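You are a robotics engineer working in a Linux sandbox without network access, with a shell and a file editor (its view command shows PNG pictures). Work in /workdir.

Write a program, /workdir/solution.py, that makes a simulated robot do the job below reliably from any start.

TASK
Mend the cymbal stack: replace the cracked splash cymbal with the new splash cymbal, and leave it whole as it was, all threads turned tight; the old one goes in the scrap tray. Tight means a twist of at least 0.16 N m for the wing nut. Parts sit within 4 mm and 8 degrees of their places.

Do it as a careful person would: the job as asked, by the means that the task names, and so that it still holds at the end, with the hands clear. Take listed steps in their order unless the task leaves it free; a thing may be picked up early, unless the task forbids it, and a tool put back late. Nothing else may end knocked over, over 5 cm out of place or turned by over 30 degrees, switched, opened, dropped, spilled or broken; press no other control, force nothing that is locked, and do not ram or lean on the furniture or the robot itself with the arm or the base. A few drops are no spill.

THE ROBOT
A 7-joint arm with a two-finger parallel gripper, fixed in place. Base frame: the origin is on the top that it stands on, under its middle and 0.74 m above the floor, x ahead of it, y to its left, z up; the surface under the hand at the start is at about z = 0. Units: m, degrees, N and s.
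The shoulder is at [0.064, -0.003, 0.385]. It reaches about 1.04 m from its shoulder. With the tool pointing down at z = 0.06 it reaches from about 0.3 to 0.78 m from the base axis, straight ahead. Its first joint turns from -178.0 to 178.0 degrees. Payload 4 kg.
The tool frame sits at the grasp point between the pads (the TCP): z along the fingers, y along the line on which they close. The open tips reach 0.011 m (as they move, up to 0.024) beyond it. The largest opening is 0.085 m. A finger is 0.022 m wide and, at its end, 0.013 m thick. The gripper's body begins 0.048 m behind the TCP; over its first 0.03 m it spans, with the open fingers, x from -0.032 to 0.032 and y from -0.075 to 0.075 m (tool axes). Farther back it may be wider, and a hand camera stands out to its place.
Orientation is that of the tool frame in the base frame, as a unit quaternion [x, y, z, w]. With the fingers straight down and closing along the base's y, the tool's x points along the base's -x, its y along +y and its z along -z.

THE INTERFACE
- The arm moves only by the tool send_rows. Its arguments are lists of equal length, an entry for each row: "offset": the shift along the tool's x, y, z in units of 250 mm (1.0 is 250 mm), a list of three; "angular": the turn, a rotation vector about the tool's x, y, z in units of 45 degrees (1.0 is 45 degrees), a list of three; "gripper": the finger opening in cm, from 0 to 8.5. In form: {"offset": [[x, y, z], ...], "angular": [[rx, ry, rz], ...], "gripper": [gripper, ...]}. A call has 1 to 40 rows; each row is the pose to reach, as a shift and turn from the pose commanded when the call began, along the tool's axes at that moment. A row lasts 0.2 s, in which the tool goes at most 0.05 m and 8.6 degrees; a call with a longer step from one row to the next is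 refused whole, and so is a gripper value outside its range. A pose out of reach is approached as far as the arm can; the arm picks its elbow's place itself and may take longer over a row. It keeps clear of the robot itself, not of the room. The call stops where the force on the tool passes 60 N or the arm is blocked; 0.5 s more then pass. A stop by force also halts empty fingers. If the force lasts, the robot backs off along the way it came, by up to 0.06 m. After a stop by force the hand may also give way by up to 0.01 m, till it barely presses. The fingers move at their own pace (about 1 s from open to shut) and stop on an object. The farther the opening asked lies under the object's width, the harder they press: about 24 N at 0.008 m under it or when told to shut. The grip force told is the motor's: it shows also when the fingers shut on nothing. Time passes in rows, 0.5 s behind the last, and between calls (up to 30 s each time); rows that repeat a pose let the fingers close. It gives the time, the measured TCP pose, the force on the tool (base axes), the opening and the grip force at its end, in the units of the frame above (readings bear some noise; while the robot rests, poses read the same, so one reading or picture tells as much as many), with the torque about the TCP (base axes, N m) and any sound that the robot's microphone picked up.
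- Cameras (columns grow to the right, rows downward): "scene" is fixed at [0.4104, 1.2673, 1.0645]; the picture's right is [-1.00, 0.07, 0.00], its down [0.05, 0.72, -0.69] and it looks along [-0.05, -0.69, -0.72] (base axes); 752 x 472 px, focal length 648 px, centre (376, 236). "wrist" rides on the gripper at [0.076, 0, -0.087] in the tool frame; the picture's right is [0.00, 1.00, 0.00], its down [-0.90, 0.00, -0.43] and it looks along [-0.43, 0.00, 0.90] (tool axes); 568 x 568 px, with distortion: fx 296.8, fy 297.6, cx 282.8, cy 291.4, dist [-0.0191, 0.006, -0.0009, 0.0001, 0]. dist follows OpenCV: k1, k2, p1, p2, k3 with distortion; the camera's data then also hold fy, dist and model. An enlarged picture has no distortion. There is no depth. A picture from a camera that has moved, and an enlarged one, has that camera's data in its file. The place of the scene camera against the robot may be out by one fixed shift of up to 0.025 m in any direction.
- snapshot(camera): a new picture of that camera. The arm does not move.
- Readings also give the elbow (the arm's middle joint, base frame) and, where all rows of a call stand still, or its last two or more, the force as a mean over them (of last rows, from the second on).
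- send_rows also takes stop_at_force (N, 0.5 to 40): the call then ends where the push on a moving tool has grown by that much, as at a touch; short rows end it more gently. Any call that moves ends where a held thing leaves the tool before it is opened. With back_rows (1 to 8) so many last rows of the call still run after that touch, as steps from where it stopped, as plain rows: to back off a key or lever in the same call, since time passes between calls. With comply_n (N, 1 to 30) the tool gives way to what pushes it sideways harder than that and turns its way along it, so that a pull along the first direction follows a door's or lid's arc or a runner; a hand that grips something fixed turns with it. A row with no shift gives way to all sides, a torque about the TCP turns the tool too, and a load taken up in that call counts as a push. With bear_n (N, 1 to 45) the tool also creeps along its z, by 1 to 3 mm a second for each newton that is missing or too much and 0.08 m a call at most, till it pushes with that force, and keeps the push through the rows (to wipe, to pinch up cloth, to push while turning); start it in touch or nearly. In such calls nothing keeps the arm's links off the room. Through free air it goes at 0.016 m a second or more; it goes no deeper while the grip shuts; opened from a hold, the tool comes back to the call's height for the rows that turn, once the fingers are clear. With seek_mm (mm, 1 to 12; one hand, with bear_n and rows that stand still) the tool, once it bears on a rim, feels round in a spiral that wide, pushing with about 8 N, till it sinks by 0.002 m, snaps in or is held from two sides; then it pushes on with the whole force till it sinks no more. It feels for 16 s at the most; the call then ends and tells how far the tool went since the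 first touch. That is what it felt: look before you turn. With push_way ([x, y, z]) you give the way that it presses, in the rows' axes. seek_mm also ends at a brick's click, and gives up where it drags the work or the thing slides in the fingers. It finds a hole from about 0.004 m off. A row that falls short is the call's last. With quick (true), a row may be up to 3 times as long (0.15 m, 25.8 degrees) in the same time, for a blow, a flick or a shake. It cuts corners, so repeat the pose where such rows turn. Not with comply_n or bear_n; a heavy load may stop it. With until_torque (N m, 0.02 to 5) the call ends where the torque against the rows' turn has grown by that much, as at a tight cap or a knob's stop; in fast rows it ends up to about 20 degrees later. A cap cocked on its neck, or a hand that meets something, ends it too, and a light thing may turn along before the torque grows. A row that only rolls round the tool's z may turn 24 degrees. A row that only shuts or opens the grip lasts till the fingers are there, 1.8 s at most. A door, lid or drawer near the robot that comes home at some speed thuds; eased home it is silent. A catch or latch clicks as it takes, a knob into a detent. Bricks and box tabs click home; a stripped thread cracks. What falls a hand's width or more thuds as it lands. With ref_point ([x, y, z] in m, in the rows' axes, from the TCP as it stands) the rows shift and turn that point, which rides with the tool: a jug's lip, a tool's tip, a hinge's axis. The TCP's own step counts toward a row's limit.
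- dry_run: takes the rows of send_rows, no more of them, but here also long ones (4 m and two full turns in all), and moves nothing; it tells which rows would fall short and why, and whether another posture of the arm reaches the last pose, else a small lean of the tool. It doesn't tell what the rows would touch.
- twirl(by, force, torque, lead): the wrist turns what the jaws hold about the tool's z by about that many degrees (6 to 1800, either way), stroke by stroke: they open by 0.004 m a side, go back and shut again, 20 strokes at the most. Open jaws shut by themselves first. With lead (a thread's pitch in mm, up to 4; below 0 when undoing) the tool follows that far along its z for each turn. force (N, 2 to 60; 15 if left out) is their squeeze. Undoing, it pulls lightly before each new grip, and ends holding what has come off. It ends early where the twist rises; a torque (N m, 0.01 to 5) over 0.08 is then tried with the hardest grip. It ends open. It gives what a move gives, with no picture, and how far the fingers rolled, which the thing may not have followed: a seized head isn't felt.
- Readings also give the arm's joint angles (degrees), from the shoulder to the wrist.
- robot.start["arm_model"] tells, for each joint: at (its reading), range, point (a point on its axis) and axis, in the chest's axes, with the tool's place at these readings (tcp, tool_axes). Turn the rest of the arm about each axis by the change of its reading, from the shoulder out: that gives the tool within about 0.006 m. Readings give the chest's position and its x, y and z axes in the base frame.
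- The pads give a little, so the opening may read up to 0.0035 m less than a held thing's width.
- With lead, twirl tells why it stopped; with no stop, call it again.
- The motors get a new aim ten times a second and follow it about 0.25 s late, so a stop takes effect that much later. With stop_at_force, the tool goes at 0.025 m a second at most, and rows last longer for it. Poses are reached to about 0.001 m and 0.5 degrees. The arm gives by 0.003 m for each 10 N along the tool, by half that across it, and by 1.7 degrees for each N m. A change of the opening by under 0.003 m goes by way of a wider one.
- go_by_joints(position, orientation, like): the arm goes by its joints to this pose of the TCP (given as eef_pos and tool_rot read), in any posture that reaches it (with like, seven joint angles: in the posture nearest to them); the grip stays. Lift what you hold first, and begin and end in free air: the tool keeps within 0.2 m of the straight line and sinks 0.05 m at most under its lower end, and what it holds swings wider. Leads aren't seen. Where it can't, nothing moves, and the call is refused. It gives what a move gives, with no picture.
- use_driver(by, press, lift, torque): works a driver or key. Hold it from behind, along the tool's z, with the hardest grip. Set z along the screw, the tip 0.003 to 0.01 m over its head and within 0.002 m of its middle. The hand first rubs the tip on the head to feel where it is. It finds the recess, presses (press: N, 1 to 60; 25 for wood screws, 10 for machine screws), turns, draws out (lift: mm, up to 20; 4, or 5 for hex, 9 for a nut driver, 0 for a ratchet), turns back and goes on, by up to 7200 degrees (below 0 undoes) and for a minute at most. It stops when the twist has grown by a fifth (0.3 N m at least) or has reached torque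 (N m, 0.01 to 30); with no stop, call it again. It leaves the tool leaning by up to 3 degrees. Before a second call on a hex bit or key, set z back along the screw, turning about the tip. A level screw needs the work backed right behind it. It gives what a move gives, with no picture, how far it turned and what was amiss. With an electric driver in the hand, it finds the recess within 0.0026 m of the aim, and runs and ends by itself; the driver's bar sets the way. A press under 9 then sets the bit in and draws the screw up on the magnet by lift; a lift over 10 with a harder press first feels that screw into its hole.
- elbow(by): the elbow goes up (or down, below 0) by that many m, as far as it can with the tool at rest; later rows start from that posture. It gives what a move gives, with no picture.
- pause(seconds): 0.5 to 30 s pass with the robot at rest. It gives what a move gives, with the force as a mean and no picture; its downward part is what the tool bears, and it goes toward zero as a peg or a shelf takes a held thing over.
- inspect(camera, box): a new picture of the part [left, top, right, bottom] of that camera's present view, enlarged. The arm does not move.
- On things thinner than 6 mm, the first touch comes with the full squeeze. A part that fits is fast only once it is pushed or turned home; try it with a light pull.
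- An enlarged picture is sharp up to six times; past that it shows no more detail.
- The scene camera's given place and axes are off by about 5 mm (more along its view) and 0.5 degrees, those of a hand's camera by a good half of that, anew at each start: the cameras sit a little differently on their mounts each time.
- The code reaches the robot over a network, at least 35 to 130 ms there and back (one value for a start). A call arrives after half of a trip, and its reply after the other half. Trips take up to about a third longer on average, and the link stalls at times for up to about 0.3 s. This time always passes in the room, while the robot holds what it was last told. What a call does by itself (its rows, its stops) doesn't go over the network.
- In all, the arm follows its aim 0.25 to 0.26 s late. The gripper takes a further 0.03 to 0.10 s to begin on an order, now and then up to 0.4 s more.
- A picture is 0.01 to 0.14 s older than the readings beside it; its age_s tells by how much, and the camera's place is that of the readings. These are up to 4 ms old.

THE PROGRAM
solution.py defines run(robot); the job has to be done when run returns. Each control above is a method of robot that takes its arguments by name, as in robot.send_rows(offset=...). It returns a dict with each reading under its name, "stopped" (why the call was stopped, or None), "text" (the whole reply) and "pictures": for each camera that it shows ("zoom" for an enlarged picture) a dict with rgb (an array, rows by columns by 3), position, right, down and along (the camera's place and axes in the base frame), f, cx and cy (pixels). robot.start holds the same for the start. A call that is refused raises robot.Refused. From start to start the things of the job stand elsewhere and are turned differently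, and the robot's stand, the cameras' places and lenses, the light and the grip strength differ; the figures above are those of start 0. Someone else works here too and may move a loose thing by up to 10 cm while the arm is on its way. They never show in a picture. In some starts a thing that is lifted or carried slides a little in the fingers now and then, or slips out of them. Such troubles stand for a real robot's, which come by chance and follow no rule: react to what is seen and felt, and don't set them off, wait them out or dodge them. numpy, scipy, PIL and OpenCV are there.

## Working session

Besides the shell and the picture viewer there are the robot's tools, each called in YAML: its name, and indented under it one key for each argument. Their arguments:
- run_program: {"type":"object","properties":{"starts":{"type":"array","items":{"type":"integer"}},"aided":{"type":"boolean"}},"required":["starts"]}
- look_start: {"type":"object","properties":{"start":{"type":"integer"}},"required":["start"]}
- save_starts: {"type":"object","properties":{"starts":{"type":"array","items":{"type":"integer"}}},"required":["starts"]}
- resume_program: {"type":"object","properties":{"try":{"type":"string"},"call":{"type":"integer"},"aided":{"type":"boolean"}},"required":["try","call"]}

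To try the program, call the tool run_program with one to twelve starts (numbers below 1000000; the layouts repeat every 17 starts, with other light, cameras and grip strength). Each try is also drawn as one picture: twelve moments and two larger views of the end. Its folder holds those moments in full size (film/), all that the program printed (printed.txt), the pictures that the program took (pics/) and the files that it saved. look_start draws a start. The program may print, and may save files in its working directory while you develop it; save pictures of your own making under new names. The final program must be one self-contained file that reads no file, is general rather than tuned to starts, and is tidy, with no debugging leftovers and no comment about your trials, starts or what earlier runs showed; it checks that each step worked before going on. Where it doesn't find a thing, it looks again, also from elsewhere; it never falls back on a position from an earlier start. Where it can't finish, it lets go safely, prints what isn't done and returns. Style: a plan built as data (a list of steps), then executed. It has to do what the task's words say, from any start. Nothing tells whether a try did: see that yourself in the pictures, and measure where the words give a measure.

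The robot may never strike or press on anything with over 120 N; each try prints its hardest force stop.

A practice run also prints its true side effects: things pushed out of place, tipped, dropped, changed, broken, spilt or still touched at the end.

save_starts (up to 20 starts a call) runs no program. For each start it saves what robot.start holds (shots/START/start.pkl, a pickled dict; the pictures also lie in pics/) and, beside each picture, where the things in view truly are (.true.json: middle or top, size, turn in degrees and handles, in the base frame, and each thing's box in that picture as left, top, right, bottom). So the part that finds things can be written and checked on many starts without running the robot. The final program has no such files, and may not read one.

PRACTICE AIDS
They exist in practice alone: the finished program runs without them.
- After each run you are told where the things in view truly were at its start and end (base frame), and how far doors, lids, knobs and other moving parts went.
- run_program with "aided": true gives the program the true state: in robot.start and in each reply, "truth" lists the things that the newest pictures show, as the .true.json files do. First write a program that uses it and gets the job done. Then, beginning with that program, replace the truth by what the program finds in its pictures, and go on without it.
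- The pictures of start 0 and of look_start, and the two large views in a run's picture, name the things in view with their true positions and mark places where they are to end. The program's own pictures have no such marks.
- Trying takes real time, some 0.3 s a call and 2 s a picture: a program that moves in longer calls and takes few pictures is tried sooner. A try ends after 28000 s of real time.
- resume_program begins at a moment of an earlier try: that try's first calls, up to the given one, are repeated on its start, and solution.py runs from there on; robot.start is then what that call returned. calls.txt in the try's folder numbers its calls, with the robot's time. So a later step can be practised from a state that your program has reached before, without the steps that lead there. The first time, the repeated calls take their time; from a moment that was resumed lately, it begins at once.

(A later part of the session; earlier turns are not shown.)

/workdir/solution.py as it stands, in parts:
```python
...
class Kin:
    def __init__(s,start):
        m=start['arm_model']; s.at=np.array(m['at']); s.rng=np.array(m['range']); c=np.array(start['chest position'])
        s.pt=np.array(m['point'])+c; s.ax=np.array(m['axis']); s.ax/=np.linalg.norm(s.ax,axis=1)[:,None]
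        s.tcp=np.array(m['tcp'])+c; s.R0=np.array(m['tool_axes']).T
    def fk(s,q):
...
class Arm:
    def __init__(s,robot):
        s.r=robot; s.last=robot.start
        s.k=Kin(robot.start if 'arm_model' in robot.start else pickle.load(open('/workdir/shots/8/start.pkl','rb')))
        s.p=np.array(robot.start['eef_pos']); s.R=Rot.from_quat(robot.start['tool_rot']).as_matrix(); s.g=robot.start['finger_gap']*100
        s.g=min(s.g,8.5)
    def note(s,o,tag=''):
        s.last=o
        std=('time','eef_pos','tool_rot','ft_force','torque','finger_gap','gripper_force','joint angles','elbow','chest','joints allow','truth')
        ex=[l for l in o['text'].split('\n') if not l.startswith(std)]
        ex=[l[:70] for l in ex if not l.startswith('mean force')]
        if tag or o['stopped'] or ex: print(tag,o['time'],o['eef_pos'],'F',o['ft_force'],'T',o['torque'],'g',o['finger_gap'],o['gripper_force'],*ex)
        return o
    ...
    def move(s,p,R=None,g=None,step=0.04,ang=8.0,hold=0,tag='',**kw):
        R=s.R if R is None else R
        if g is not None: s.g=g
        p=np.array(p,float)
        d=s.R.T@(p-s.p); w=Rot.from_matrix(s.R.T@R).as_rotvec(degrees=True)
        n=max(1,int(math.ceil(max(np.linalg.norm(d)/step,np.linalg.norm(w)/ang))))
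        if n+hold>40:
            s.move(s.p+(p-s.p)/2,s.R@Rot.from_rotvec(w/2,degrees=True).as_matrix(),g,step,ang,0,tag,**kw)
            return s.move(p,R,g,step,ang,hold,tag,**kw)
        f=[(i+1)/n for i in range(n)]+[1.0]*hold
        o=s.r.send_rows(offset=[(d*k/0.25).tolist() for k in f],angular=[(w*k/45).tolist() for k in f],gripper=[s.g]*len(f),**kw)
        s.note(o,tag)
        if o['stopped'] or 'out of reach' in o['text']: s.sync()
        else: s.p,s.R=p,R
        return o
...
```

View /workdir/v/m.png

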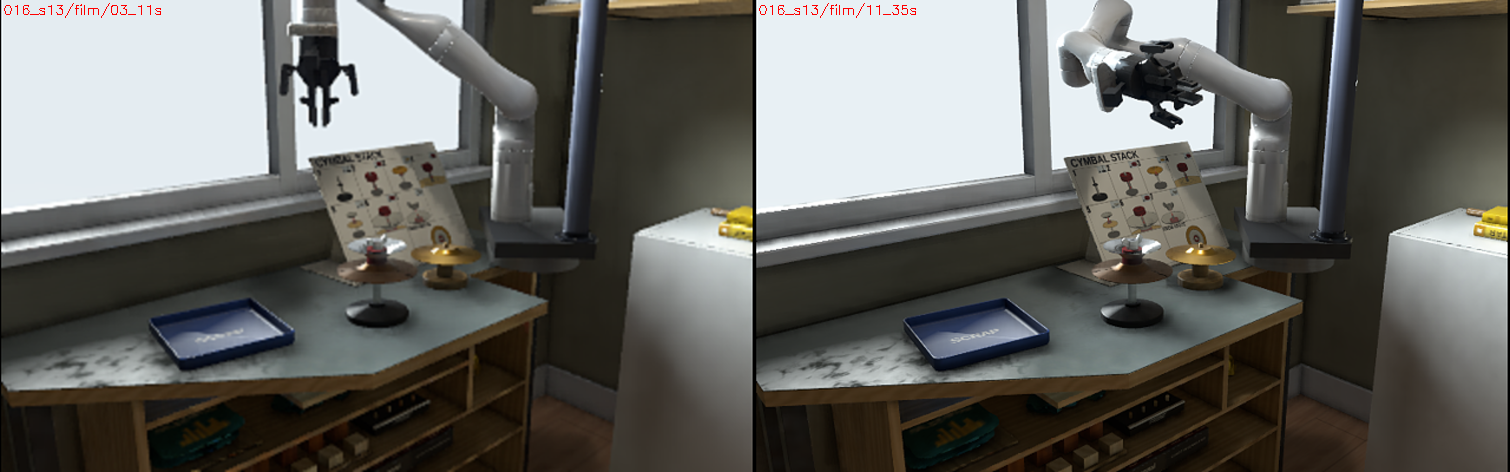

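```bash
cd /workdir && mkdir -p src && cat > src/a_head.py <<'EOF'
"""Mend the cymbal stack: swap the cracked splash for the new one and screw the stack up again.

The nut and the felt are handled from above.  The cymbals are wider than the jaws, so they are
pinched by the rim with the hand on its side; the top felt rides along in the cup of the chime.
Units: m, degrees, N, N m.  Heights of parts are given above the table.
"""
import itertools
import math
from dataclasses import dataclass

import cv2
import numpy as np
from scipy import ndimage
from scipy.optimize import least_squares
from scipy.spatial.transform import Rotation

UP = np.array([0.0, 0.0, 1.0])

# The parts.
SPLASH_RADIUS, SPLASH_HEIGHT, SPLASH_SLOPE, BELL_RADIUS = 0.076, 0.017, 9.6, 0.021
CHIME_RADIUS, CHIME_HEIGHT, CHIME_SLOPE, CHIME_FOOT = 0.054, 0.020, 16.0, 0.0205
FELT_RADIUS, FELT_HEIGHT, FELT_BORE = 0.019, 0.012, 0.00525
HUB_RADIUS, HUB_HEIGHT, NUT_BORE, WING_RADIUS, NUT_HEIGHT = 0.011, 0.016, 0.004, 0.025, 0.023
SHEET = 0.0015
PITCH = 0.00125
TRAY_HALF, TRAY_FLOOR, TRAY_RIM = 0.098, 0.004, 0.026
CHART_HEIGHT = 0.28

# Where they sit.
HOLDER_SPLASH_TOP, HOLDER_TOP = 0.082, 0.091
SPLASH_TOP = 0.109
CHIME_SEAT = SPLASH_TOP + FELT_HEIGHT
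NUT_SEAT = 0.136
ROD_TOP = 0.150

# The robot: its hand in tool axes, and its own stand in the base frame.
CAMERA_PLACE = np.array([0.076, 0.0, -0.087])
CAMERA_AXES = np.array([[0.0, -0.9029, -0.4299], [1.0, 0.0, 0.0], [0.0, -0.4299, 0.9029]])
TIP_REACH = 0.0235
HAND_SPHERES = np.array([
    [0, 0, -0.115, 0.044], [0, 0, -0.075, 0.038], [0, 0.05, -0.055, 0.022], [0, -0.05, -0.055, 0.022],
    [0, 0.038, -0.012, 0.016], [0, -0.038, -0.012, 0.016], [0, 0, 0.008, 0.018],
    [0.08, 0, -0.098, 0.03], [-0.06, 0, -0.11, 0.03], [0.05, 0.02, -0.165, 0.032], [0.05, -0.02, -0.165, 0.032]])
PLATFORM = np.array([[-0.12, -0.13, 0.085], [0.125, 0.235, 0.135]])
POLE = (np.array([-0.06, 0.18]), 0.035, 0.0, 2.0)


class Trouble(Exception):
    """A step did not work out."""


class Slipped(Trouble):
    """The part is no longer in the fingers."""


# ----------------------------------------------------------------------------------------------
# Geometry

def ahead(heading):
    return np.array([math.cos(math.radians(heading)), math.sin(math.radians(heading)), 0.0])


def heading_of(vector):
    return math.degrees(math.atan2(vector[1], vector[0]))


def at(place, z):
    return np.array([place[0], place[1], z])


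def apart(a, b):
    return math.hypot(a[0] - b[0], a[1] - b[1])


def turn(vector):
    return Rotation.from_rotvec(vector, degrees=True).as_matrix()


def facing(heading, pitch=90.0, side=1):
    """Tool axes with the fingers pitched down along a heading, closing in that upright plane."""
    cos, sin = math.cos(math.radians(pitch)), math.sin(math.radians(pitch))
    z = ahead(heading) * cos - UP * sin
    y = side * (ahead(heading) * sin + UP * cos)
    return np.column_stack([np.cross(y, z), y, z])


def outside(*gaps):
    """Signed distance to a prism, from the signed distances along its separate directions."""
    gaps = np.stack(np.broadcast_arrays(*gaps))
    return np.linalg.norm(np.maximum(gaps, 0), axis=0) + np.minimum(gaps.max(0), 0)


EOF
cat > src/b_motion.py <<'EOF'
# ----------------------------------------------------------------------------------------------
# Kinematics and planning

class Chain:
    """The arm's kinematics, for many postures at once."""

    def __init__(self, start):
        model, chest = start["arm_model"], np.array(start["chest position"])
        self.zero = np.array(model["at"])
        self.limits = np.array(model["range"])
        self.points = np.array(model["point"]) + chest
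        self.hinges = np.array(model["axis"]) / np.linalg.norm(model["axis"], axis=1)[:, None]
        self.tcp = np.array(model["tcp"]) + chest
        self.axes = np.array(model["tool_axes"]).T
        joints, _, tcp, axes = (value[0] for value in self.frames(np.zeros((1, 7))))
        self.shoulder, self.upright = at(joints[0], joints[1, 2]), axes
        self.upper, self.fore, self.hand = np.diff([joints[1, 2], joints[3, 2], joints[5, 2], tcp[2]])

    def frames(self, q):
        """Joint points, joint axes, TCP and tool axes of each posture."""
        rot, shift = np.tile(np.eye(3), (len(q), 1, 1)), np.zeros((len(q), 3))
        joints, hinges = [], []
        for i in range(7):
            joints.append(rot @ self.points[i] + shift)
            hinges.append(rot @ self.hinges[i])
            rot = rot @ turn((q[:, i] - self.zero[i])[:, None] * self.hinges[i])
            shift = joints[-1] - rot @ self.points[i]
        return np.stack(joints, 1), np.stack(hinges, 1), rot @ self.tcp + shift, rot @ self.axes

    def follow(self, q, places, axes, rounds=4):
        """The nearest postures that reach the poses, and by how much they miss."""
        for _ in range(rounds):
            joints, hinges, tcp, tool = self.frames(q)
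            twist = Rotation.from_matrix(axes @ tool.transpose(0, 2, 1)).as_rotvec()
            miss = np.hstack([places - tcp, 0.3 * twist])
            jac = np.concatenate([np.cross(hinges, tcp[:, None] - joints), 0.3 * hinges], axis=2)
            pull = np.linalg.solve(jac.transpose(0, 2, 1) @ jac + 1e-4 * np.eye(6), miss[..., None])
            q = q + np.clip(np.degrees(jac @ pull)[..., 0], -25, 25)
        return q, np.linalg.norm(miss, axis=1)

    def postures(self, places, axes, swivels):
        """Elbow-up postures for the poses, with the elbow swung aside by the given angles."""
        line = places - self.hand * axes[:, :, 2] - self.shoulder
        span = np.linalg.norm(line, axis=1)
        line /= span[:, None]
        span = np.clip(span, 0.15, self.upper + self.fore - 0.005)
        lift = np.arccos((self.upper ** 2 + span ** 2 - self.fore ** 2) / (2 * self.upper * span))
        bend = 180 - np.degrees(np.arccos((self.upper ** 2 + self.fore ** 2 - span ** 2) / (2 * self.upper * self.fore)))
        hinge = np.cross(UP, line)
        hinge = Rotation.from_rotvec(line * np.radians(swivels)[:, None]).apply(hinge / np.linalg.norm(hinge, axis=1)[:, None])
        upper = Rotation.from_rotvec(-hinge * lift[:, None]).apply(line)
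        arm = np.stack([np.cross(hinge, upper), hinge, upper], axis=2)
        wrist = (arm @ turn(bend[:, None] * np.array([0, 1.0, 0]))).transpose(0, 2, 1) @ axes @ self.upright.T
        q = np.column_stack([self.euler(arm) * [1, 1, -1], bend, self.euler(wrist) * [-1, 1, -1]])
        return self.follow(q, places, axes)

    @staticmethod
    def euler(m):
        return np.degrees(np.column_stack([np.arctan2(m[:, 1, 2], m[:, 0, 2]), np.arccos(np.clip(m[:, 2, 2], -1, 1)),
                                           np.arctan2(m[:, 2, 1], -m[:, 2, 0])]))

    def slack(self, q):
        """Degrees left to the nearest joint limit."""
        return np.minimum(q - self.limits[:, 0], self.limits[:, 1] - q).min(axis=1)

    def spheres(self, q, load):
        """Centres and radii of spheres round the links, then round the hand and its load."""
        joints, _, tcp, tool = self.frames(q)
        links = [(1, 3, 0.056, (0.25, 0.45, 0.65, 0.82, 1)), (3, 5, 0.05, (0.2, 0.4, 0.6, 0.8, 1)), (5, 6, 0.045, (0.3, 0.6, 0.9))]
        centres = [joints[:, a] + k * (joints[:, b] - joints[:, a]) for a, b, _, ks in links for k in ks]
        radii = [radius for _, _, radius, ks in links for _ in ks]
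        hand = np.vstack([HAND_SPHERES, load])
        centres = np.concatenate([np.stack(centres, 1), tcp[:, None] + hand[:, :3] @ tool.transpose(0, 2, 1)], axis=1)
        return centres, np.r_[radii, hand[:, 3]], len(radii)


class Room:
    """What the arm must keep clear of, and where the table is free."""

    CELL = 0.005

    def __init__(self):
        self.things = {}
        self.tray = None
        self.corner = self.table_margin = self.tall_distance = None

    def note(self, name, place, radius, top):
        self.things[name] = (np.array(place[:2]), radius, -1.0, top)

    def lookup(self, grid, points):
        cells = (points[..., :2] - self.corner) / self.CELL
        return ndimage.map_coordinates(grid, [cells[..., 1], cells[..., 0]], order=1, mode="nearest")

    def off_tray(self, points):
        centre, heading = self.tray
        local = np.abs((points[..., :2] - centre) @ turn(UP * heading)[:2, :2]) - TRAY_HALF
        return outside(local[..., 0], local[..., 1])

    def distance(self, points, ignore=()):
        """Distance from each point to the nearest obstacle other than the table."""
        z = points[..., 2]
        gaps = [outside(*np.moveaxis(np.abs(points - PLATFORM.mean(0)) - np.ptp(PLATFORM, axis=0) / 2, -1, 0))]
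        for centre, radius, foot, top in [POLE] + [thing for name, thing in self.things.items() if name not in ignore]:
            gaps.append(outside(np.linalg.norm(points[..., :2] - centre, axis=-1) - radius, np.maximum(foot - z, z - top)))
        if self.tray is not None and "tray" not in ignore:
            gaps.append(outside(self.off_tray(points), z - TRAY_RIM))
        if self.tall_distance is not None:
            gaps.append(outside(self.lookup(self.tall_distance, points), z - CHART_HEIGHT))
        return np.min(gaps, axis=0)


@dataclass
class Station:
    """One way to do a bit of work: the poses that the hand passes, the first one in free air."""
    poses: list
    way: object = None
    cost: float = 0.0
    posture: np.ndarray = None


class Planner:
    """Chooses among stations and finds joint paths between them."""

    SWIVELS = (0, -12, 12, -25, 25, -40, 40)

    def __init__(self, chain, room):
        self.chain, self.room = chain, room
        self.load = np.zeros((0, 4))

    def clearance(self, q, ignore=None):
        """Least gap of each posture; at work (ignore given) the hand may be at the table and the ignored things."""
        centres, radii, links = self.chain.spheres(q, self.load)
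        gaps = np.minimum(self.room.distance(centres), centres[..., 2]) - radii
        if ignore is not None:
            gaps[:, links:] = self.room.distance(centres[:, links:], ignore) - radii[links:]
        return gaps.min(axis=1)

    def rank(self, stations, now, ignore=()):
        """The stations that the arm can work at, each with its best posture, the best first."""
        count = len(self.SWIVELS)
        places = np.repeat([[pose[0] for pose in station.poses] for station in stations], count, axis=0)
        axes = np.repeat([[pose[1] for pose in station.poses] for station in stations], count, axis=0)
        swivels = np.tile(self.SWIVELS, len(stations))
        first, miss = self.chain.postures(places[:, 0], axes[:, 0], swivels)
        q, gap, slack, wrist = first, self.clearance(first), self.chain.slack(first), np.abs(first[:, 5])
        for i in range(1, places.shape[1]):
            swing = Rotation.from_matrix(axes[:, i] @ axes[:, i - 1].transpose(0, 2, 1)).as_rotvec(degrees=True)
            for k in (0.5, 1.0):
                place = places[:, i - 1] + k * (places[:, i] - places[:, i - 1])
                q, off = self.chain.follow(q, place, turn(k * swing) @ axes[:, i - 1])
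                miss, gap = np.maximum(miss, off), np.minimum(gap, self.clearance(q, ignore))
                slack, wrist = np.minimum(slack, self.chain.slack(q)), np.minimum(wrist, np.abs(q[:, 5]))
        cost = (np.repeat([station.cost for station in stations], count) + (np.maximum(0.045 - gap, 0) / 0.02) ** 2
                + (np.maximum(18 - slack, 0) / 10) ** 2 + (np.maximum(25 - wrist, 0) / 12) ** 2
                + (swivels / 35) ** 2 + np.abs(first - now).max(axis=1) / 300)
        cost[(miss > 0.002) | (gap < 0) | (slack < 3)] = np.inf
        ranked = []
        for i, station in enumerate(stations):
            best = i * count + np.argmin(cost[i * count:(i + 1) * count])
            if np.isfinite(cost[best]):
                ranked.append(Station(station.poses, station.way, cost[best], first[best]))
        return sorted(ranked, key=lambda station: station.cost)

    def path(self, start, goal, level=None):
        """Postures that lead from one to the other in the clear; a tool direction given as level stays near upright."""
        ends = np.array([start, goal])
        need = min(0.02, self.clearance(ends).min() - 0.004)
        _, _, places, axes = self.chain.frames(ends)

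        def fit(route):
            q = np.vstack([np.linspace(a, b, int(np.abs(a - b).max() / 2) + 2) for a, b in zip(route, route[1:])])
            tipped = level is not None and (self.chain.frames(q)[3] @ level)[:, 2].min() < math.cos(math.radians(28))
            return not tipped and self.chain.slack(np.array(route[1:])).min() > 1 and self.clearance(q).min() >= need

        routes = [[start, goal]]
        for height in (0.26, 0.32, 0.38, 0.44):
            raised = np.column_stack([places[:, :2], np.maximum(places[:, 2], height)])
            a, b = self.chain.follow(ends, raised, axes, rounds=8)[0]
            routes += [[start, a, goal], [start, b, goal], [start, a, b, goal]]
        scatter = np.random.default_rng(0).normal(size=(150, 7)) * np.linspace(5, 30, 150)[:, None]
        routes += [[start, via, goal] for via in ends.mean(0) + scatter]
        return next((route[1:] for route in routes if fit(route)), None)


# ----------------------------------------------------------------------------------------------
# Moving

class Arm:
    """Moves in the base frame; place and axes are what was commanded, tcp and tool what is measured."""

    def __init__(self, robot, planner):
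        self.robot, self.planner = robot, planner
        self.read(robot.start)
        self.place, self.axes = self.tcp, self.tool
        self.opening = 0.0 if self.squeeze > 5 else min(self.gap, 0.085)

    def read(self, reply):
        self.tcp, self.tool = np.array(reply["eef_pos"]), Rotation.from_quat(reply["tool_rot"]).as_matrix()
        self.force, self.torque = np.array(reply.get("mean force", reply["ft_force"])), np.array(reply["torque"])
        self.gap, self.squeeze = reply["finger_gap"], reply["gripper_force"]
        self.joints = np.array(reply["joint angles"])
        return reply

    def finish(self, reply, place, axes):
        """Takes in the reply to a move; True where the move ran to its end."""
        self.read(reply)
        why = reply["stopped"] or ""
        short = "out of reach" in reply["text"]
        self.place, self.axes = (self.tcp, self.tool) if why or short else (place, axes)
        if "left the tool" in why:
            raise Slipped("the part left the fingers")
        if why and "asked" not in why:
            raise Trouble(why)
        if short and np.linalg.norm(place - self.tcp) > 0.004 and not why:
            raise Trouble("a pose was out of reach")
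        return not why

    def send(self, rows, **options):
        """Runs rows of (place, axes, opening)."""
        for i in range(0, len(rows), 40):
            batch = rows[i:i + 40]
            reply = self.robot.send_rows(
                offset=[(self.axes.T @ (place - self.place) / 0.25).tolist() for place, _, _ in batch],
                angular=[(Rotation.from_matrix(self.axes.T @ axes).as_rotvec(degrees=True) / 45).tolist() for _, axes, _ in batch],
                gripper=[100 * float(opening) for _, _, opening in batch], **options)
            self.opening = batch[-1][2]
            if not self.finish(reply, *batch[-1][:2]):
                return False
        return True

    def line(self, place, axes=None, opening=None, step=0.03, angle=8.0):
        """Rows from the commanded pose straight to another."""
        axes = self.axes if axes is None else axes
        opening = self.opening if opening is None else opening
        swing = Rotation.from_matrix(self.axes.T @ axes).as_rotvec(degrees=True)
        count = max(1, math.ceil(max(np.linalg.norm(place - self.place) / step, np.linalg.norm(swing) / angle)))
        return [(self.place + k * (place - self.place), self.axes @ turn(k * swing), opening)
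                for k in np.arange(1, count + 1) / count]

    def move(self, place, axes=None, opening=None, step=0.03, angle=8.0, rest=0, **options):
        rows = self.line(place, axes, opening, step, angle)
        return self.send(rows + rows[-1:] * rest, **options)

    def shift(self, by, **options):
        return self.move(self.place + by, **options)

    def grip(self, opening):
        self.move(self.place, opening=opening, rest=1)

    def settle(self, target, point=np.zeros(3), within=0.0005, tries=5):
        """Works the play out of the joints until a point that rides with the tool is at the target."""
        for _ in range(tries):
            miss = target - self.tcp - self.tool @ point
            if np.linalg.norm(miss * [1, 1, 0.5]) < within:
                break
            self.shift(miss * (1.0 if np.linalg.norm(miss) > 0.003 else 0.65))

    def go(self, stations, ignore=(), level=None):
        """Goes to the first pose of the best station that it finds a way to, and returns that station."""
        for station in self.planner.rank(stations, self.joints, ignore)[:6]:
            route = self.planner.path(self.joints, station.posture, level)
            if route is not None:
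                self.travel(route, station.poses[0])
                return station
        raise Trouble("no clear way for the arm")

    def travel(self, route, pose):
        legs, last = [], self.joints
        for posture in route:
            count = math.ceil((np.abs(posture - last) / [45, 45, 60, 45, 90, 60, 360]).max() + 1e-6)
            legs += list(np.linspace(last, posture, count + 1)[1:])
            last = posture
        _, _, places, axes = self.planner.chain.frames(np.array(legs))
        places[-1], axes[-1] = pose
        for posture, place, tool in zip(legs, places, axes):
            try:
                reply = self.robot.go_by_joints(position=place.tolist(), like=posture.tolist(),
                                                orientation=Rotation.from_matrix(tool).as_quat().tolist())
                self.finish(reply, place, tool)
            except self.robot.Refused:
                self.move(place, tool)


EOF
cat > src/c_view.py <<'EOF'
# ----------------------------------------------------------------------------------------------
# Pictures

class View:
    """A picture with its camera; mount is the correction (shift, turn) of that camera in its own axes."""

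    def __init__(self, picture, mount=np.zeros(6), hand=None):
        self.rgb = np.asarray(picture["rgb"], np.float32)
        self.given_place = np.array(picture["position"], float)
        self.given_axes = Rotation.from_matrix(np.column_stack([picture[k] for k in ("right", "down", "along")])).as_matrix()
        self.focal = np.array([picture["f"], picture.get("fy", picture["f"])], float)
        self.centre = np.array([picture["cx"], picture["cy"]], float)
        self.warp = np.array(picture.get("dist", np.zeros(5)), float)
        self.hand = hand
        self.remount(mount)
        self.clear = np.ones(self.rgb.shape[:2], np.uint8)

    def remount(self, mount):
        self.place = self.given_place + self.given_axes @ mount[:3]
        self.axes = self.given_axes @ turn(mount[3:])

    def project(self, points):
        local = (points - self.place) @ self.axes
        x, y = (np.clip(local[..., i] / np.maximum(local[..., 2], 1e-3), -2, 2) for i in (0, 1))
        k1, k2, p1, p2, k3 = self.warp
        r2 = x * x + y * y
        radial = 1 + r2 * (k1 + r2 * (k2 + r2 * k3))
        bent = [x * radial + 2 * p1 * x * y + p2 * (r2 + 2 * x * x), y * radial + p1 * (r2 + 2 * y * y) + 2 * p2 * x * y]
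        return np.stack(bent, axis=-1) * self.focal + self.centre

    def hit(self, pixel, z):
        """Where the ray through a pixel meets a level plane."""
        flat = cv2.undistortPoints(np.array([[(pixel - self.centre) / self.focal]]), np.eye(3), self.warp)[0, 0]
        ray = self.axes @ np.r_[flat, 1.0]
        return self.place + ray * (z - self.place[2]) / ray[2]

    def sample(self, pixels, image=None):
        """Colours at a table of pixels, and whether each is in plain view."""
        u, v = pixels[..., 0].astype(np.float32), pixels[..., 1].astype(np.float32)
        colours = cv2.remap(self.rgb if image is None else image, u, v, cv2.INTER_LINEAR, borderMode=cv2.BORDER_REPLICATE)
        return colours, cv2.remap(self.clear, u, v, cv2.INTER_NEAREST) > 0


EOF
cat > dev/collect.py <<'EOF'
def run(robot):
    import pickle,time
    room=Room(); chain=Chain(robot.start); pl=Planner(chain,room); arm=Arm(robot,pl)
    T={t['name']:np.array(t.get('centre',t.get('top'))) for t in robot.start['truth']}
    C=at(T['cymbal stand'],0); tray=T['scrap tray']
    log=[]
    def shot(tag,box=None):
        o=robot.snapshot(camera='wrist') if box is None else robot.inspect(camera='wrist',box=box)
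        pic=list(o['pictures'].values())[0]
        log.append(dict(tag=tag,pic=pic,tcp=arm.tcp,tool=arm.tool,gap=arm.gap,truth=o['truth']))
    def go(sts):
        t=time.time(); s=arm.go(sts); print(round(time.time()-t,1),np.round(s.posture),np.round(arm.joints-s.posture,1),np.round((arm.tcp-s.poses[0][0])*1e3,1))
    arm.move(at(arm.tcp,0.43))
    m=(arm.tcp+tray)/2; m=m*np.clip(np.hypot(*m[:2]),0.42,0.56)/np.hypot(*m[:2])
    R=facing(heading_of(m)+90); go([Station([(at(m,0.45),R)])]); shot('first')
    h=heading_of(C)
    for dh in (0,180,90):
        R=facing(h+dh); go([Station([(at(C,0.43)+0.02*R[:,0],R)])]); shot('survey')
    room.note('stack',C,0.078,0.16)
    for dh,pitch,rng in ((90,90,0.14),(0,90,0.2),(180,90,0.2),(-45,90,0.14),(-90,50,0.16),(90,50,0.16))[:4]:
        R=facing(h+dh,pitch); tgt=at(C,0.14); look=R@np.array([-0.2,0,0.98])
        go([Station([(tgt-(rng+0.02)*look-R@CAMERA_PLACE,R)])])
        d=CAMERA_AXES.T@(R.T@(tgt-arm.tcp)-CAMERA_PLACE); u,v=283+297*d[0]/d[2],290+297*d[1]/d[2]; r=297*0.075/d[2]
        shot('cal',[int(max(0,u-r)),int(max(0,v-r)),int(min(568,u+r)),int(min(568,v+r))])
    for pitch in (55,):
        sts=[]
        for dh in range(-60,61,30):
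          for sd in (1,-1):
            R=facing(h+dh,pitch,sd); look=R@np.array([-0.25,0,0.97]); sts.append(Station([(tgt-0.2*look-R@CAMERA_PLACE,R)],cost=abs(dh)/30))
        go(sts); R=arm.tool
        d=CAMERA_AXES.T@(R.T@(tgt-arm.tcp)-CAMERA_PLACE); u,v=283+297*d[0]/d[2],290+297*d[1]/d[2]; r=297*0.085/d[2]
        shot('cal',[int(max(0,u-r)),int(max(0,v-r)),int(min(568,u+r)),int(min(568,v+r))])
    pickle.dump(dict(log=log,start=robot.start),open('log.pkl','wb'))
EOF
cat src/a_head.py src/b_motion.py src/c_view.py dev/collect.py > solution.py
python3 - <<'EOF'
import pickle,time,runpy
g=runpy.run_path('solution.py'); globals().update(g)
np.set_printoptions(precision=3,suppress=True,linewidth=200)
st=pickle.load(open('shots/13/start.pkl','rb')); ch=Chain(st); pl=Planner(ch,Room())
print(ch.shoulder,ch.upper,ch.fore,ch.hand)
print(ch.postures(np.array([[0.4,0.3,0.2]]*3),np.array([facing(30,10)]*3),np.array([0,20,-20])))
t=time.time(); r=pl.rank([Station([(np.array([.5,.25,.45]),facing(h)),(np.array([.5,.25,.3]),facing(h))],h) for h in range(0,360,10)],np.array(st['joint angles'])); print(time.time()-t,r[0].way,r[0].posture)
print(pl.path(np.array(st['joint angles']),r[0].posture))
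EOF
```

```text
[0.06  0.    0.385] 0.4208421791174784 0.3143775976180161 0.3094999684033575
(array([[  62.661,   81.983,    0.156,  150.894,  140.339,  123.744, -121.252],
       [  48.364,   84.406,  -15.379,  150.476,  148.392,  135.215, -100.982],
       [  77.075,   83.491,   15.904,  151.327,  137.951,  110.964, -137.597]]), array([0., 0., 0.]))
0.1264333724975586 90 [ 29.455  27.067   0.027  62.901  -0.005  90.03  150.565]
[array([ 29.455,  27.067,   0.027,  62.901,  -0.005,  90.03 , 150.565])]
```

```bash
cd /workdir && ls . src dev && cat src/a_head.py src/b_motion.py
```

```text
.:
dev
pics
runs
shots
solution.py
src
start0
v

dev:
base.py
collect.py
mont.py
ortho.py

src:
a_head.py
b_motion.py
c_view.py
"""Mend the cymbal stack: swap the cracked splash for the new one and screw the stack up again.

The nut and the felt are handled from above.  The cymbals are wider than the jaws, so they are
pinched by the rim with the hand on its side; the top felt rides along in the cup of the chime.
Units: m, degrees, N, N m.  Heights of parts are given above the table.
"""
import itertools
import math
from dataclasses import dataclass

import cv2
import numpy as np
from scipy import ndimage
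from scipy.optimize import least_squares
from scipy.spatial.transform import Rotation

UP = np.array([0.0, 0.0, 1.0])

# The parts.
SPLASH_RADIUS, SPLASH_HEIGHT, SPLASH_SLOPE, BELL_RADIUS = 0.076, 0.017, 9.6, 0.021
CHIME_RADIUS, CHIME_HEIGHT, CHIME_SLOPE, CHIME_FOOT = 0.054, 0.020, 16.0, 0.0205
FELT_RADIUS, FELT_HEIGHT, FELT_BORE = 0.019, 0.012, 0.00525
HUB_RADIUS, HUB_HEIGHT, NUT_BORE, WING_RADIUS, NUT_HEIGHT = 0.011, 0.016, 0.004, 0.025, 0.023
SHEET = 0.0015
PITCH = 0.00125
TRAY_HALF, TRAY_FLOOR, TRAY_RIM = 0.098, 0.004, 0.026
CHART_HEIGHT = 0.28

# Where they sit.
HOLDER_SPLASH_TOP, HOLDER_TOP = 0.082, 0.091
SPLASH_TOP = 0.109
CHIME_SEAT = SPLASH_TOP + FELT_HEIGHT
NUT_SEAT = 0.136
ROD_TOP = 0.150

# The robot: its hand in tool axes, and its own stand in the base frame.
CAMERA_PLACE = np.array([0.076, 0.0, -0.087])
CAMERA_AXES = np.array([[0.0, -0.9029, -0.4299], [1.0, 0.0, 0.0], [0.0, -0.4299, 0.9029]])
TIP_REACH = 0.0235
HAND_SPHERES = np.array([
    [0, 0, -0.115, 0.044], [0, 0, -0.075, 0.038], [0, 0.05, -0.055, 0.022], [0, -0.05, -0.055, 0.022],
    [0, 0.038, -0.012, 0.016], [0, -0.038, -0.012, 0.016], [0, 0, 0.008, 0.018],
    [0.08, 0, -0.098, 0.03], [-0.06, 0, -0.11, 0.03], [0.05, 0.02, -0.165, 0.032], [0.05, -0.02, -0.165, 0.032]])
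PLATFORM = np.array([[-0.12, -0.13, 0.085], [0.125, 0.235, 0.135]])
POLE = (np.array([-0.06, 0.18]), 0.035, 0.0, 2.0)


class Trouble(Exception):
    """A step did not work out."""


class Slipped(Trouble):
    """The part is no longer in the fingers."""


# ----------------------------------------------------------------------------------------------
# Geometry

def ahead(heading):
    return np.array([math.cos(math.radians(heading)), math.sin(math.radians(heading)), 0.0])


def heading_of(vector):
    return math.degrees(math.atan2(vector[1], vector[0]))


def at(place, z):
    return np.array([place[0], place[1], z])


def apart(a, b):
    return math.hypot(a[0] - b[0], a[1] - b[1])


def turn(vector):
    return Rotation.from_rotvec(vector, degrees=True).as_matrix()


def facing(heading, pitch=90.0, side=1):
    """Tool axes with the fingers pitched down along a heading, closing in that upright plane."""
    cos, sin = math.cos(math.radians(pitch)), math.sin(math.radians(pitch))
    z = ahead(heading) * cos - UP * sin
    y = side * (ahead(heading) * sin + UP * cos)
    return np.column_stack([np.cross(y, z), y, z])


def outside(*gaps):
    """Signed distance to a prism, from the signed distances along its separate directions."""
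    gaps = np.stack(np.broadcast_arrays(*gaps))
    return np.linalg.norm(np.maximum(gaps, 0), axis=0) + np.minimum(gaps.max(0), 0)


# ----------------------------------------------------------------------------------------------
# Kinematics and planning

class Chain:
    """The arm's kinematics, for many postures at once."""

    def __init__(self, start):
        model, chest = start["arm_model"], np.array(start["chest position"])
        self.zero = np.array(model["at"])
        self.limits = np.array(model["range"])
        self.points = np.array(model["point"]) + chest
        self.hinges = np.array(model["axis"]) / np.linalg.norm(model["axis"], axis=1)[:, None]
        self.tcp = np.array(model["tcp"]) + chest
        self.axes = np.array(model["tool_axes"]).T
        joints, _, tcp, axes = (value[0] for value in self.frames(np.zeros((1, 7))))
        self.shoulder, self.upright = at(joints[0], joints[1, 2]), axes
        self.upper, self.fore, self.hand = np.diff([joints[1, 2], joints[3, 2], joints[5, 2], tcp[2]])

    def frames(self, q):
        """Joint points, joint axes, TCP and tool axes of each posture."""
        rot, shift = np.tile(np.eye(3), (len(q), 1, 1)), np.zeros((len(q), 3))
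        joints, hinges = [], []
        for i in range(7):
            joints.append(rot @ self.points[i] + shift)
            hinges.append(rot @ self.hinges[i])
            rot = rot @ turn((q[:, i] - self.zero[i])[:, None] * self.hinges[i])
            shift = joints[-1] - rot @ self.points[i]
        return np.stack(joints, 1), np.stack(hinges, 1), rot @ self.tcp + shift, rot @ self.axes

    def follow(self, q, places, axes, rounds=4):
        """The nearest postures that reach the poses, and by how much they miss."""
        for _ in range(rounds):
            joints, hinges, tcp, tool = self.frames(q)
            twist = Rotation.from_matrix(axes @ tool.transpose(0, 2, 1)).as_rotvec()
            miss = np.hstack([places - tcp, 0.3 * twist])
            jac = np.concatenate([np.cross(hinges, tcp[:, None] - joints), 0.3 * hinges], axis=2)
            pull = np.linalg.solve(jac.transpose(0, 2, 1) @ jac + 1e-4 * np.eye(6), miss[..., None])
            q = q + np.clip(np.degrees(jac @ pull)[..., 0], -25, 25)
        return q, np.linalg.norm(miss, axis=1)

    def postures(self, places, axes, swivels):
        """Elbow-up postures for the poses, with the elbow swung aside by the given angles."""
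        line = places - self.hand * axes[:, :, 2] - self.shoulder
        span = np.linalg.norm(line, axis=1)
        line /= span[:, None]
        span = np.clip(span, 0.15, self.upper + self.fore - 0.005)
        lift = np.arccos((self.upper ** 2 + span ** 2 - self.fore ** 2) / (2 * self.upper * span))
        bend = 180 - np.degrees(np.arccos((self.upper ** 2 + self.fore ** 2 - span ** 2) / (2 * self.upper * self.fore)))
        hinge = np.cross(UP, line)
        hinge = Rotation.from_rotvec(line * np.radians(swivels)[:, None]).apply(hinge / np.linalg.norm(hinge, axis=1)[:, None])
        upper = Rotation.from_rotvec(-hinge * lift[:, None]).apply(line)
        arm = np.stack([np.cross(hinge, upper), hinge, upper], axis=2)
        wrist = (arm @ turn(bend[:, None] * np.array([0, 1.0, 0]))).transpose(0, 2, 1) @ axes @ self.upright.T
        q = np.column_stack([self.euler(arm) * [1, 1, -1], bend, self.euler(wrist) * [-1, 1, -1]])
        return self.follow(q, places, axes)

    @staticmethod
    def euler(m):
        return np.degrees(np.column_stack([np.arctan2(m[:, 1, 2], m[:, 0, 2]), np.arccos(np.clip(m[:, 2, 2], -1, 1)),
                                           np.arctan2(m[:, 2, 1], -m[:, 2, 0])]))

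    def slack(self, q):
        """Degrees left to the nearest joint limit."""
        return np.minimum(q - self.limits[:, 0], self.limits[:, 1] - q).min(axis=1)

    def spheres(self, q, load):
        """Centres and radii of spheres round the links, then round the hand and its load."""
        joints, _, tcp, tool = self.frames(q)
        links = [(1, 3, 0.056, (0.25, 0.45, 0.65, 0.82, 1)), (3, 5, 0.05, (0.2, 0.4, 0.6, 0.8, 1)), (5, 6, 0.045, (0.3, 0.6, 0.9))]
        centres = [joints[:, a] + k * (joints[:, b] - joints[:, a]) for a, b, _, ks in links for k in ks]
        radii = [radius for _, _, radius, ks in links for _ in ks]
        hand = np.vstack([HAND_SPHERES, load])
        centres = np.concatenate([np.stack(centres, 1), tcp[:, None] + hand[:, :3] @ tool.transpose(0, 2, 1)], axis=1)
        return centres, np.r_[radii, hand[:, 3]], len(radii)


class Room:
    """What the arm must keep clear of, and where the table is free."""

    CELL = 0.005

    def __init__(self):
        self.things = {}
        self.tray = None
        self.corner = self.table_margin = self.tall_distance = None

    def note(self, name, place, radius, top):
        self.things[name] = (np.array(place[:2]), radius, -1.0, top)

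    def lookup(self, grid, points):
        cells = (points[..., :2] - self.corner) / self.CELL
        return ndimage.map_coordinates(grid, [cells[..., 1], cells[..., 0]], order=1, mode="nearest")

    def off_tray(self, points):
        centre, heading = self.tray
        local = np.abs((points[..., :2] - centre) @ turn(UP * heading)[:2, :2]) - TRAY_HALF
        return outside(local[..., 0], local[..., 1])

    def distance(self, points, ignore=()):
        """Distance from each point to the nearest obstacle other than the table."""
        z = points[..., 2]
        gaps = [outside(*np.moveaxis(np.abs(points - PLATFORM.mean(0)) - np.ptp(PLATFORM, axis=0) / 2, -1, 0))]
        for centre, radius, foot, top in [POLE] + [thing for name, thing in self.things.items() if name not in ignore]:
            gaps.append(outside(np.linalg.norm(points[..., :2] - centre, axis=-1) - radius, np.maximum(foot - z, z - top)))
        if self.tray is not None and "tray" not in ignore:
            gaps.append(outside(self.off_tray(points), z - TRAY_RIM))
        if self.tall_distance is not None:
            gaps.append(outside(self.lookup(self.tall_distance, points), z - CHART_HEIGHT))
        return np.min(gaps, axis=0)


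@dataclass
class Station:
    """One way to do a bit of work: the poses that the hand passes, the first one in free air."""
    poses: list
    way: object = None
    cost: float = 0.0
    posture: np.ndarray = None


class Planner:
    """Chooses among stations and finds joint paths between them."""

    SWIVELS = (0, -12, 12, -25, 25, -40, 40)

    def __init__(self, chain, room):
        self.chain, self.room = chain, room
        self.load = np.zeros((0, 4))

    def clearance(self, q, ignore=None):
        """Least gap of each posture; at work (ignore given) the hand may be at the table and the ignored things."""
        centres, radii, links = self.chain.spheres(q, self.load)
        gaps = np.minimum(self.room.distance(centres), centres[..., 2]) - radii
        if ignore is not None:
            gaps[:, links:] = self.room.distance(centres[:, links:], ignore) - radii[links:]
        return gaps.min(axis=1)

    def rank(self, stations, now, ignore=()):
        """The stations that the arm can work at, each with its best posture, the best first."""
        count = len(self.SWIVELS)
        places = np.repeat([[pose[0] for pose in station.poses] for station in stations], count, axis=0)
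        axes = np.repeat([[pose[1] for pose in station.poses] for station in stations], count, axis=0)
        swivels = np.tile(self.SWIVELS, len(stations))
        first, miss = self.chain.postures(places[:, 0], axes[:, 0], swivels)
        q, gap, slack, wrist = first, self.clearance(first), self.chain.slack(first), np.abs(first[:, 5])
        for i in range(1, places.shape[1]):
            swing = Rotation.from_matrix(axes[:, i] @ axes[:, i - 1].transpose(0, 2, 1)).as_rotvec(degrees=True)
            for k in (0.5, 1.0):
                place = places[:, i - 1] + k * (places[:, i] - places[:, i - 1])
                q, off = self.chain.follow(q, place, turn(k * swing) @ axes[:, i - 1])
                miss, gap = np.maximum(miss, off), np.minimum(gap, self.clearance(q, ignore))
                slack, wrist = np.minimum(slack, self.chain.slack(q)), np.minimum(wrist, np.abs(q[:, 5]))
        cost = (np.repeat([station.cost for station in stations], count) + (np.maximum(0.045 - gap, 0) / 0.02) ** 2
                + (np.maximum(18 - slack, 0) / 10) ** 2 + (np.maximum(25 - wrist, 0) / 12) ** 2
                + (swivels / 35) ** 2 + np.abs(first - now).max(axis=1) / 300)
        cost[(miss > 0.002) | (gap < 0) | (slack < 3)] = np.inf
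        ranked = []
        for i, station in enumerate(stations):
            best = i * count + np.argmin(cost[i * count:(i + 1) * count])
            if np.isfinite(cost[best]):
                ranked.append(Station(station.poses, station.way, cost[best], first[best]))
        return sorted(ranked, key=lambda station: station.cost)

    def path(self, start, goal, level=None):
        """Postures that lead from one to the other in the clear; a tool direction given as level stays near upright."""
        ends = np.array([start, goal])
        need = min(0.02, self.clearance(ends).min() - 0.004)
        _, _, places, axes = self.chain.frames(ends)

        def fit(route):
            q = np.vstack([np.linspace(a, b, int(np.abs(a - b).max() / 2) + 2) for a, b in zip(route, route[1:])])
            tipped = level is not None and (self.chain.frames(q)[3] @ level)[:, 2].min() < math.cos(math.radians(28))
            return not tipped and self.chain.slack(np.array(route[1:])).min() > 1 and self.clearance(q).min() >= need

        routes = [[start, goal]]
        for height in (0.26, 0.32, 0.38, 0.44):
            raised = np.column_stack([places[:, :2], np.maximum(places[:, 2], height)])
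            a, b = self.chain.follow(ends, raised, axes, rounds=8)[0]
            routes += [[start, a, goal], [start, b, goal], [start, a, b, goal]]
        scatter = np.random.default_rng(0).normal(size=(150, 7)) * np.linspace(5, 30, 150)[:, None]
        routes += [[start, via, goal] for via in ends.mean(0) + scatter]
        return next((route[1:] for route in routes if fit(route)), None)


# ----------------------------------------------------------------------------------------------
# Moving

class Arm:
    """Moves in the base frame; place and axes are what was commanded, tcp and tool what is measured."""

    def __init__(self, robot, planner):
        self.robot, self.planner = robot, planner
        self.read(robot.start)
        self.place, self.axes = self.tcp, self.tool
        self.opening = 0.0 if self.squeeze > 5 else min(self.gap, 0.085)

    def read(self, reply):
        self.tcp, self.tool = np.array(reply["eef_pos"]), Rotation.from_quat(reply["tool_rot"]).as_matrix()
        self.force, self.torque = np.array(reply.get("mean force", reply["ft_force"])), np.array(reply["torque"])
        self.gap, self.squeeze = reply["finger_gap"], reply["gripper_force"]
        self.joints = np.array(reply["joint angles"])
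        return reply

    def finish(self, reply, place, axes):
        """Takes in the reply to a move; True where the move ran to its end."""
        self.read(reply)
        why = reply["stopped"] or ""
        short = "out of reach" in reply["text"]
        self.place, self.axes = (self.tcp, self.tool) if why or short else (place, axes)
        if "left the tool" in why:
            raise Slipped("the part left the fingers")
        if why and "asked" not in why:
            raise Trouble(why)
        if short and np.linalg.norm(place - self.tcp) > 0.004 and not why:
            raise Trouble("a pose was out of reach")
        return not why

    def send(self, rows, **options):
        """Runs rows of (place, axes, opening)."""
        for i in range(0, len(rows), 40):
            batch = rows[i:i + 40]
            reply = self.robot.send_rows(
                offset=[(self.axes.T @ (place - self.place) / 0.25).tolist() for place, _, _ in batch],
                angular=[(Rotation.from_matrix(self.axes.T @ axes).as_rotvec(degrees=True) / 45).tolist() for _, axes, _ in batch],
                gripper=[100 * float(opening) for _, _, opening in batch], **options)
            self.opening = batch[-1][2]
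            if not self.finish(reply, *batch[-1][:2]):
                return False
        return True

    def line(self, place, axes=None, opening=None, step=0.03, angle=8.0):
        """Rows from the commanded pose straight to another."""
        axes = self.axes if axes is None else axes
        opening = self.opening if opening is None else opening
        swing = Rotation.from_matrix(self.axes.T @ axes).as_rotvec(degrees=True)
        count = max(1, math.ceil(max(np.linalg.norm(place - self.place) / step, np.linalg.norm(swing) / angle)))
        return [(self.place + k * (place - self.place), self.axes @ turn(k * swing), opening)
                for k in np.arange(1, count + 1) / count]

    def move(self, place, axes=None, opening=None, step=0.03, angle=8.0, rest=0, **options):
        rows = self.line(place, axes, opening, step, angle)
        return self.send(rows + rows[-1:] * rest, **options)

    def shift(self, by, **options):
        return self.move(self.place + by, **options)

    def grip(self, opening):
        self.move(self.place, opening=opening, rest=1)

    def settle(self, target, point=np.zeros(3), within=0.0005, tries=5):
        """Works the play out of the joints until a point that rides with the tool is at the target."""
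        for _ in range(tries):
            miss = target - self.tcp - self.tool @ point
            if np.linalg.norm(miss * [1, 1, 0.5]) < within:
                break
            self.shift(miss * (1.0 if np.linalg.norm(miss) > 0.003 else 0.65))

    def go(self, stations, ignore=(), level=None):
        """Goes to the first pose of the best station that it finds a way to, and returns that station."""
        for station in self.planner.rank(stations, self.joints, ignore)[:6]:
            route = self.planner.path(self.joints, station.posture, level)
            if route is not None:
                self.travel(route, station.poses[0])
                return station
        raise Trouble("no clear way for the arm")

    def travel(self, route, pose):
        legs, last = [], self.joints
        for posture in route:
            count = math.ceil((np.abs(posture - last) / [45, 45, 60, 45, 90, 60, 360]).max() + 1e-6)
            legs += list(np.linspace(last, posture, count + 1)[1:])
            last = posture
        _, _, places, axes = self.planner.chain.frames(np.array(legs))
        places[-1], axes[-1] = pose
        for posture, place, tool in zip(legs, places, axes):
            try:
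                reply = self.robot.go_by_joints(position=place.tolist(), like=posture.tolist(),
                                                orientation=Rotation.from_matrix(tool).as_quat().tolist())
                self.finish(reply, place, tool)
            except self.robot.Refused:
                self.move(place, tool)
```

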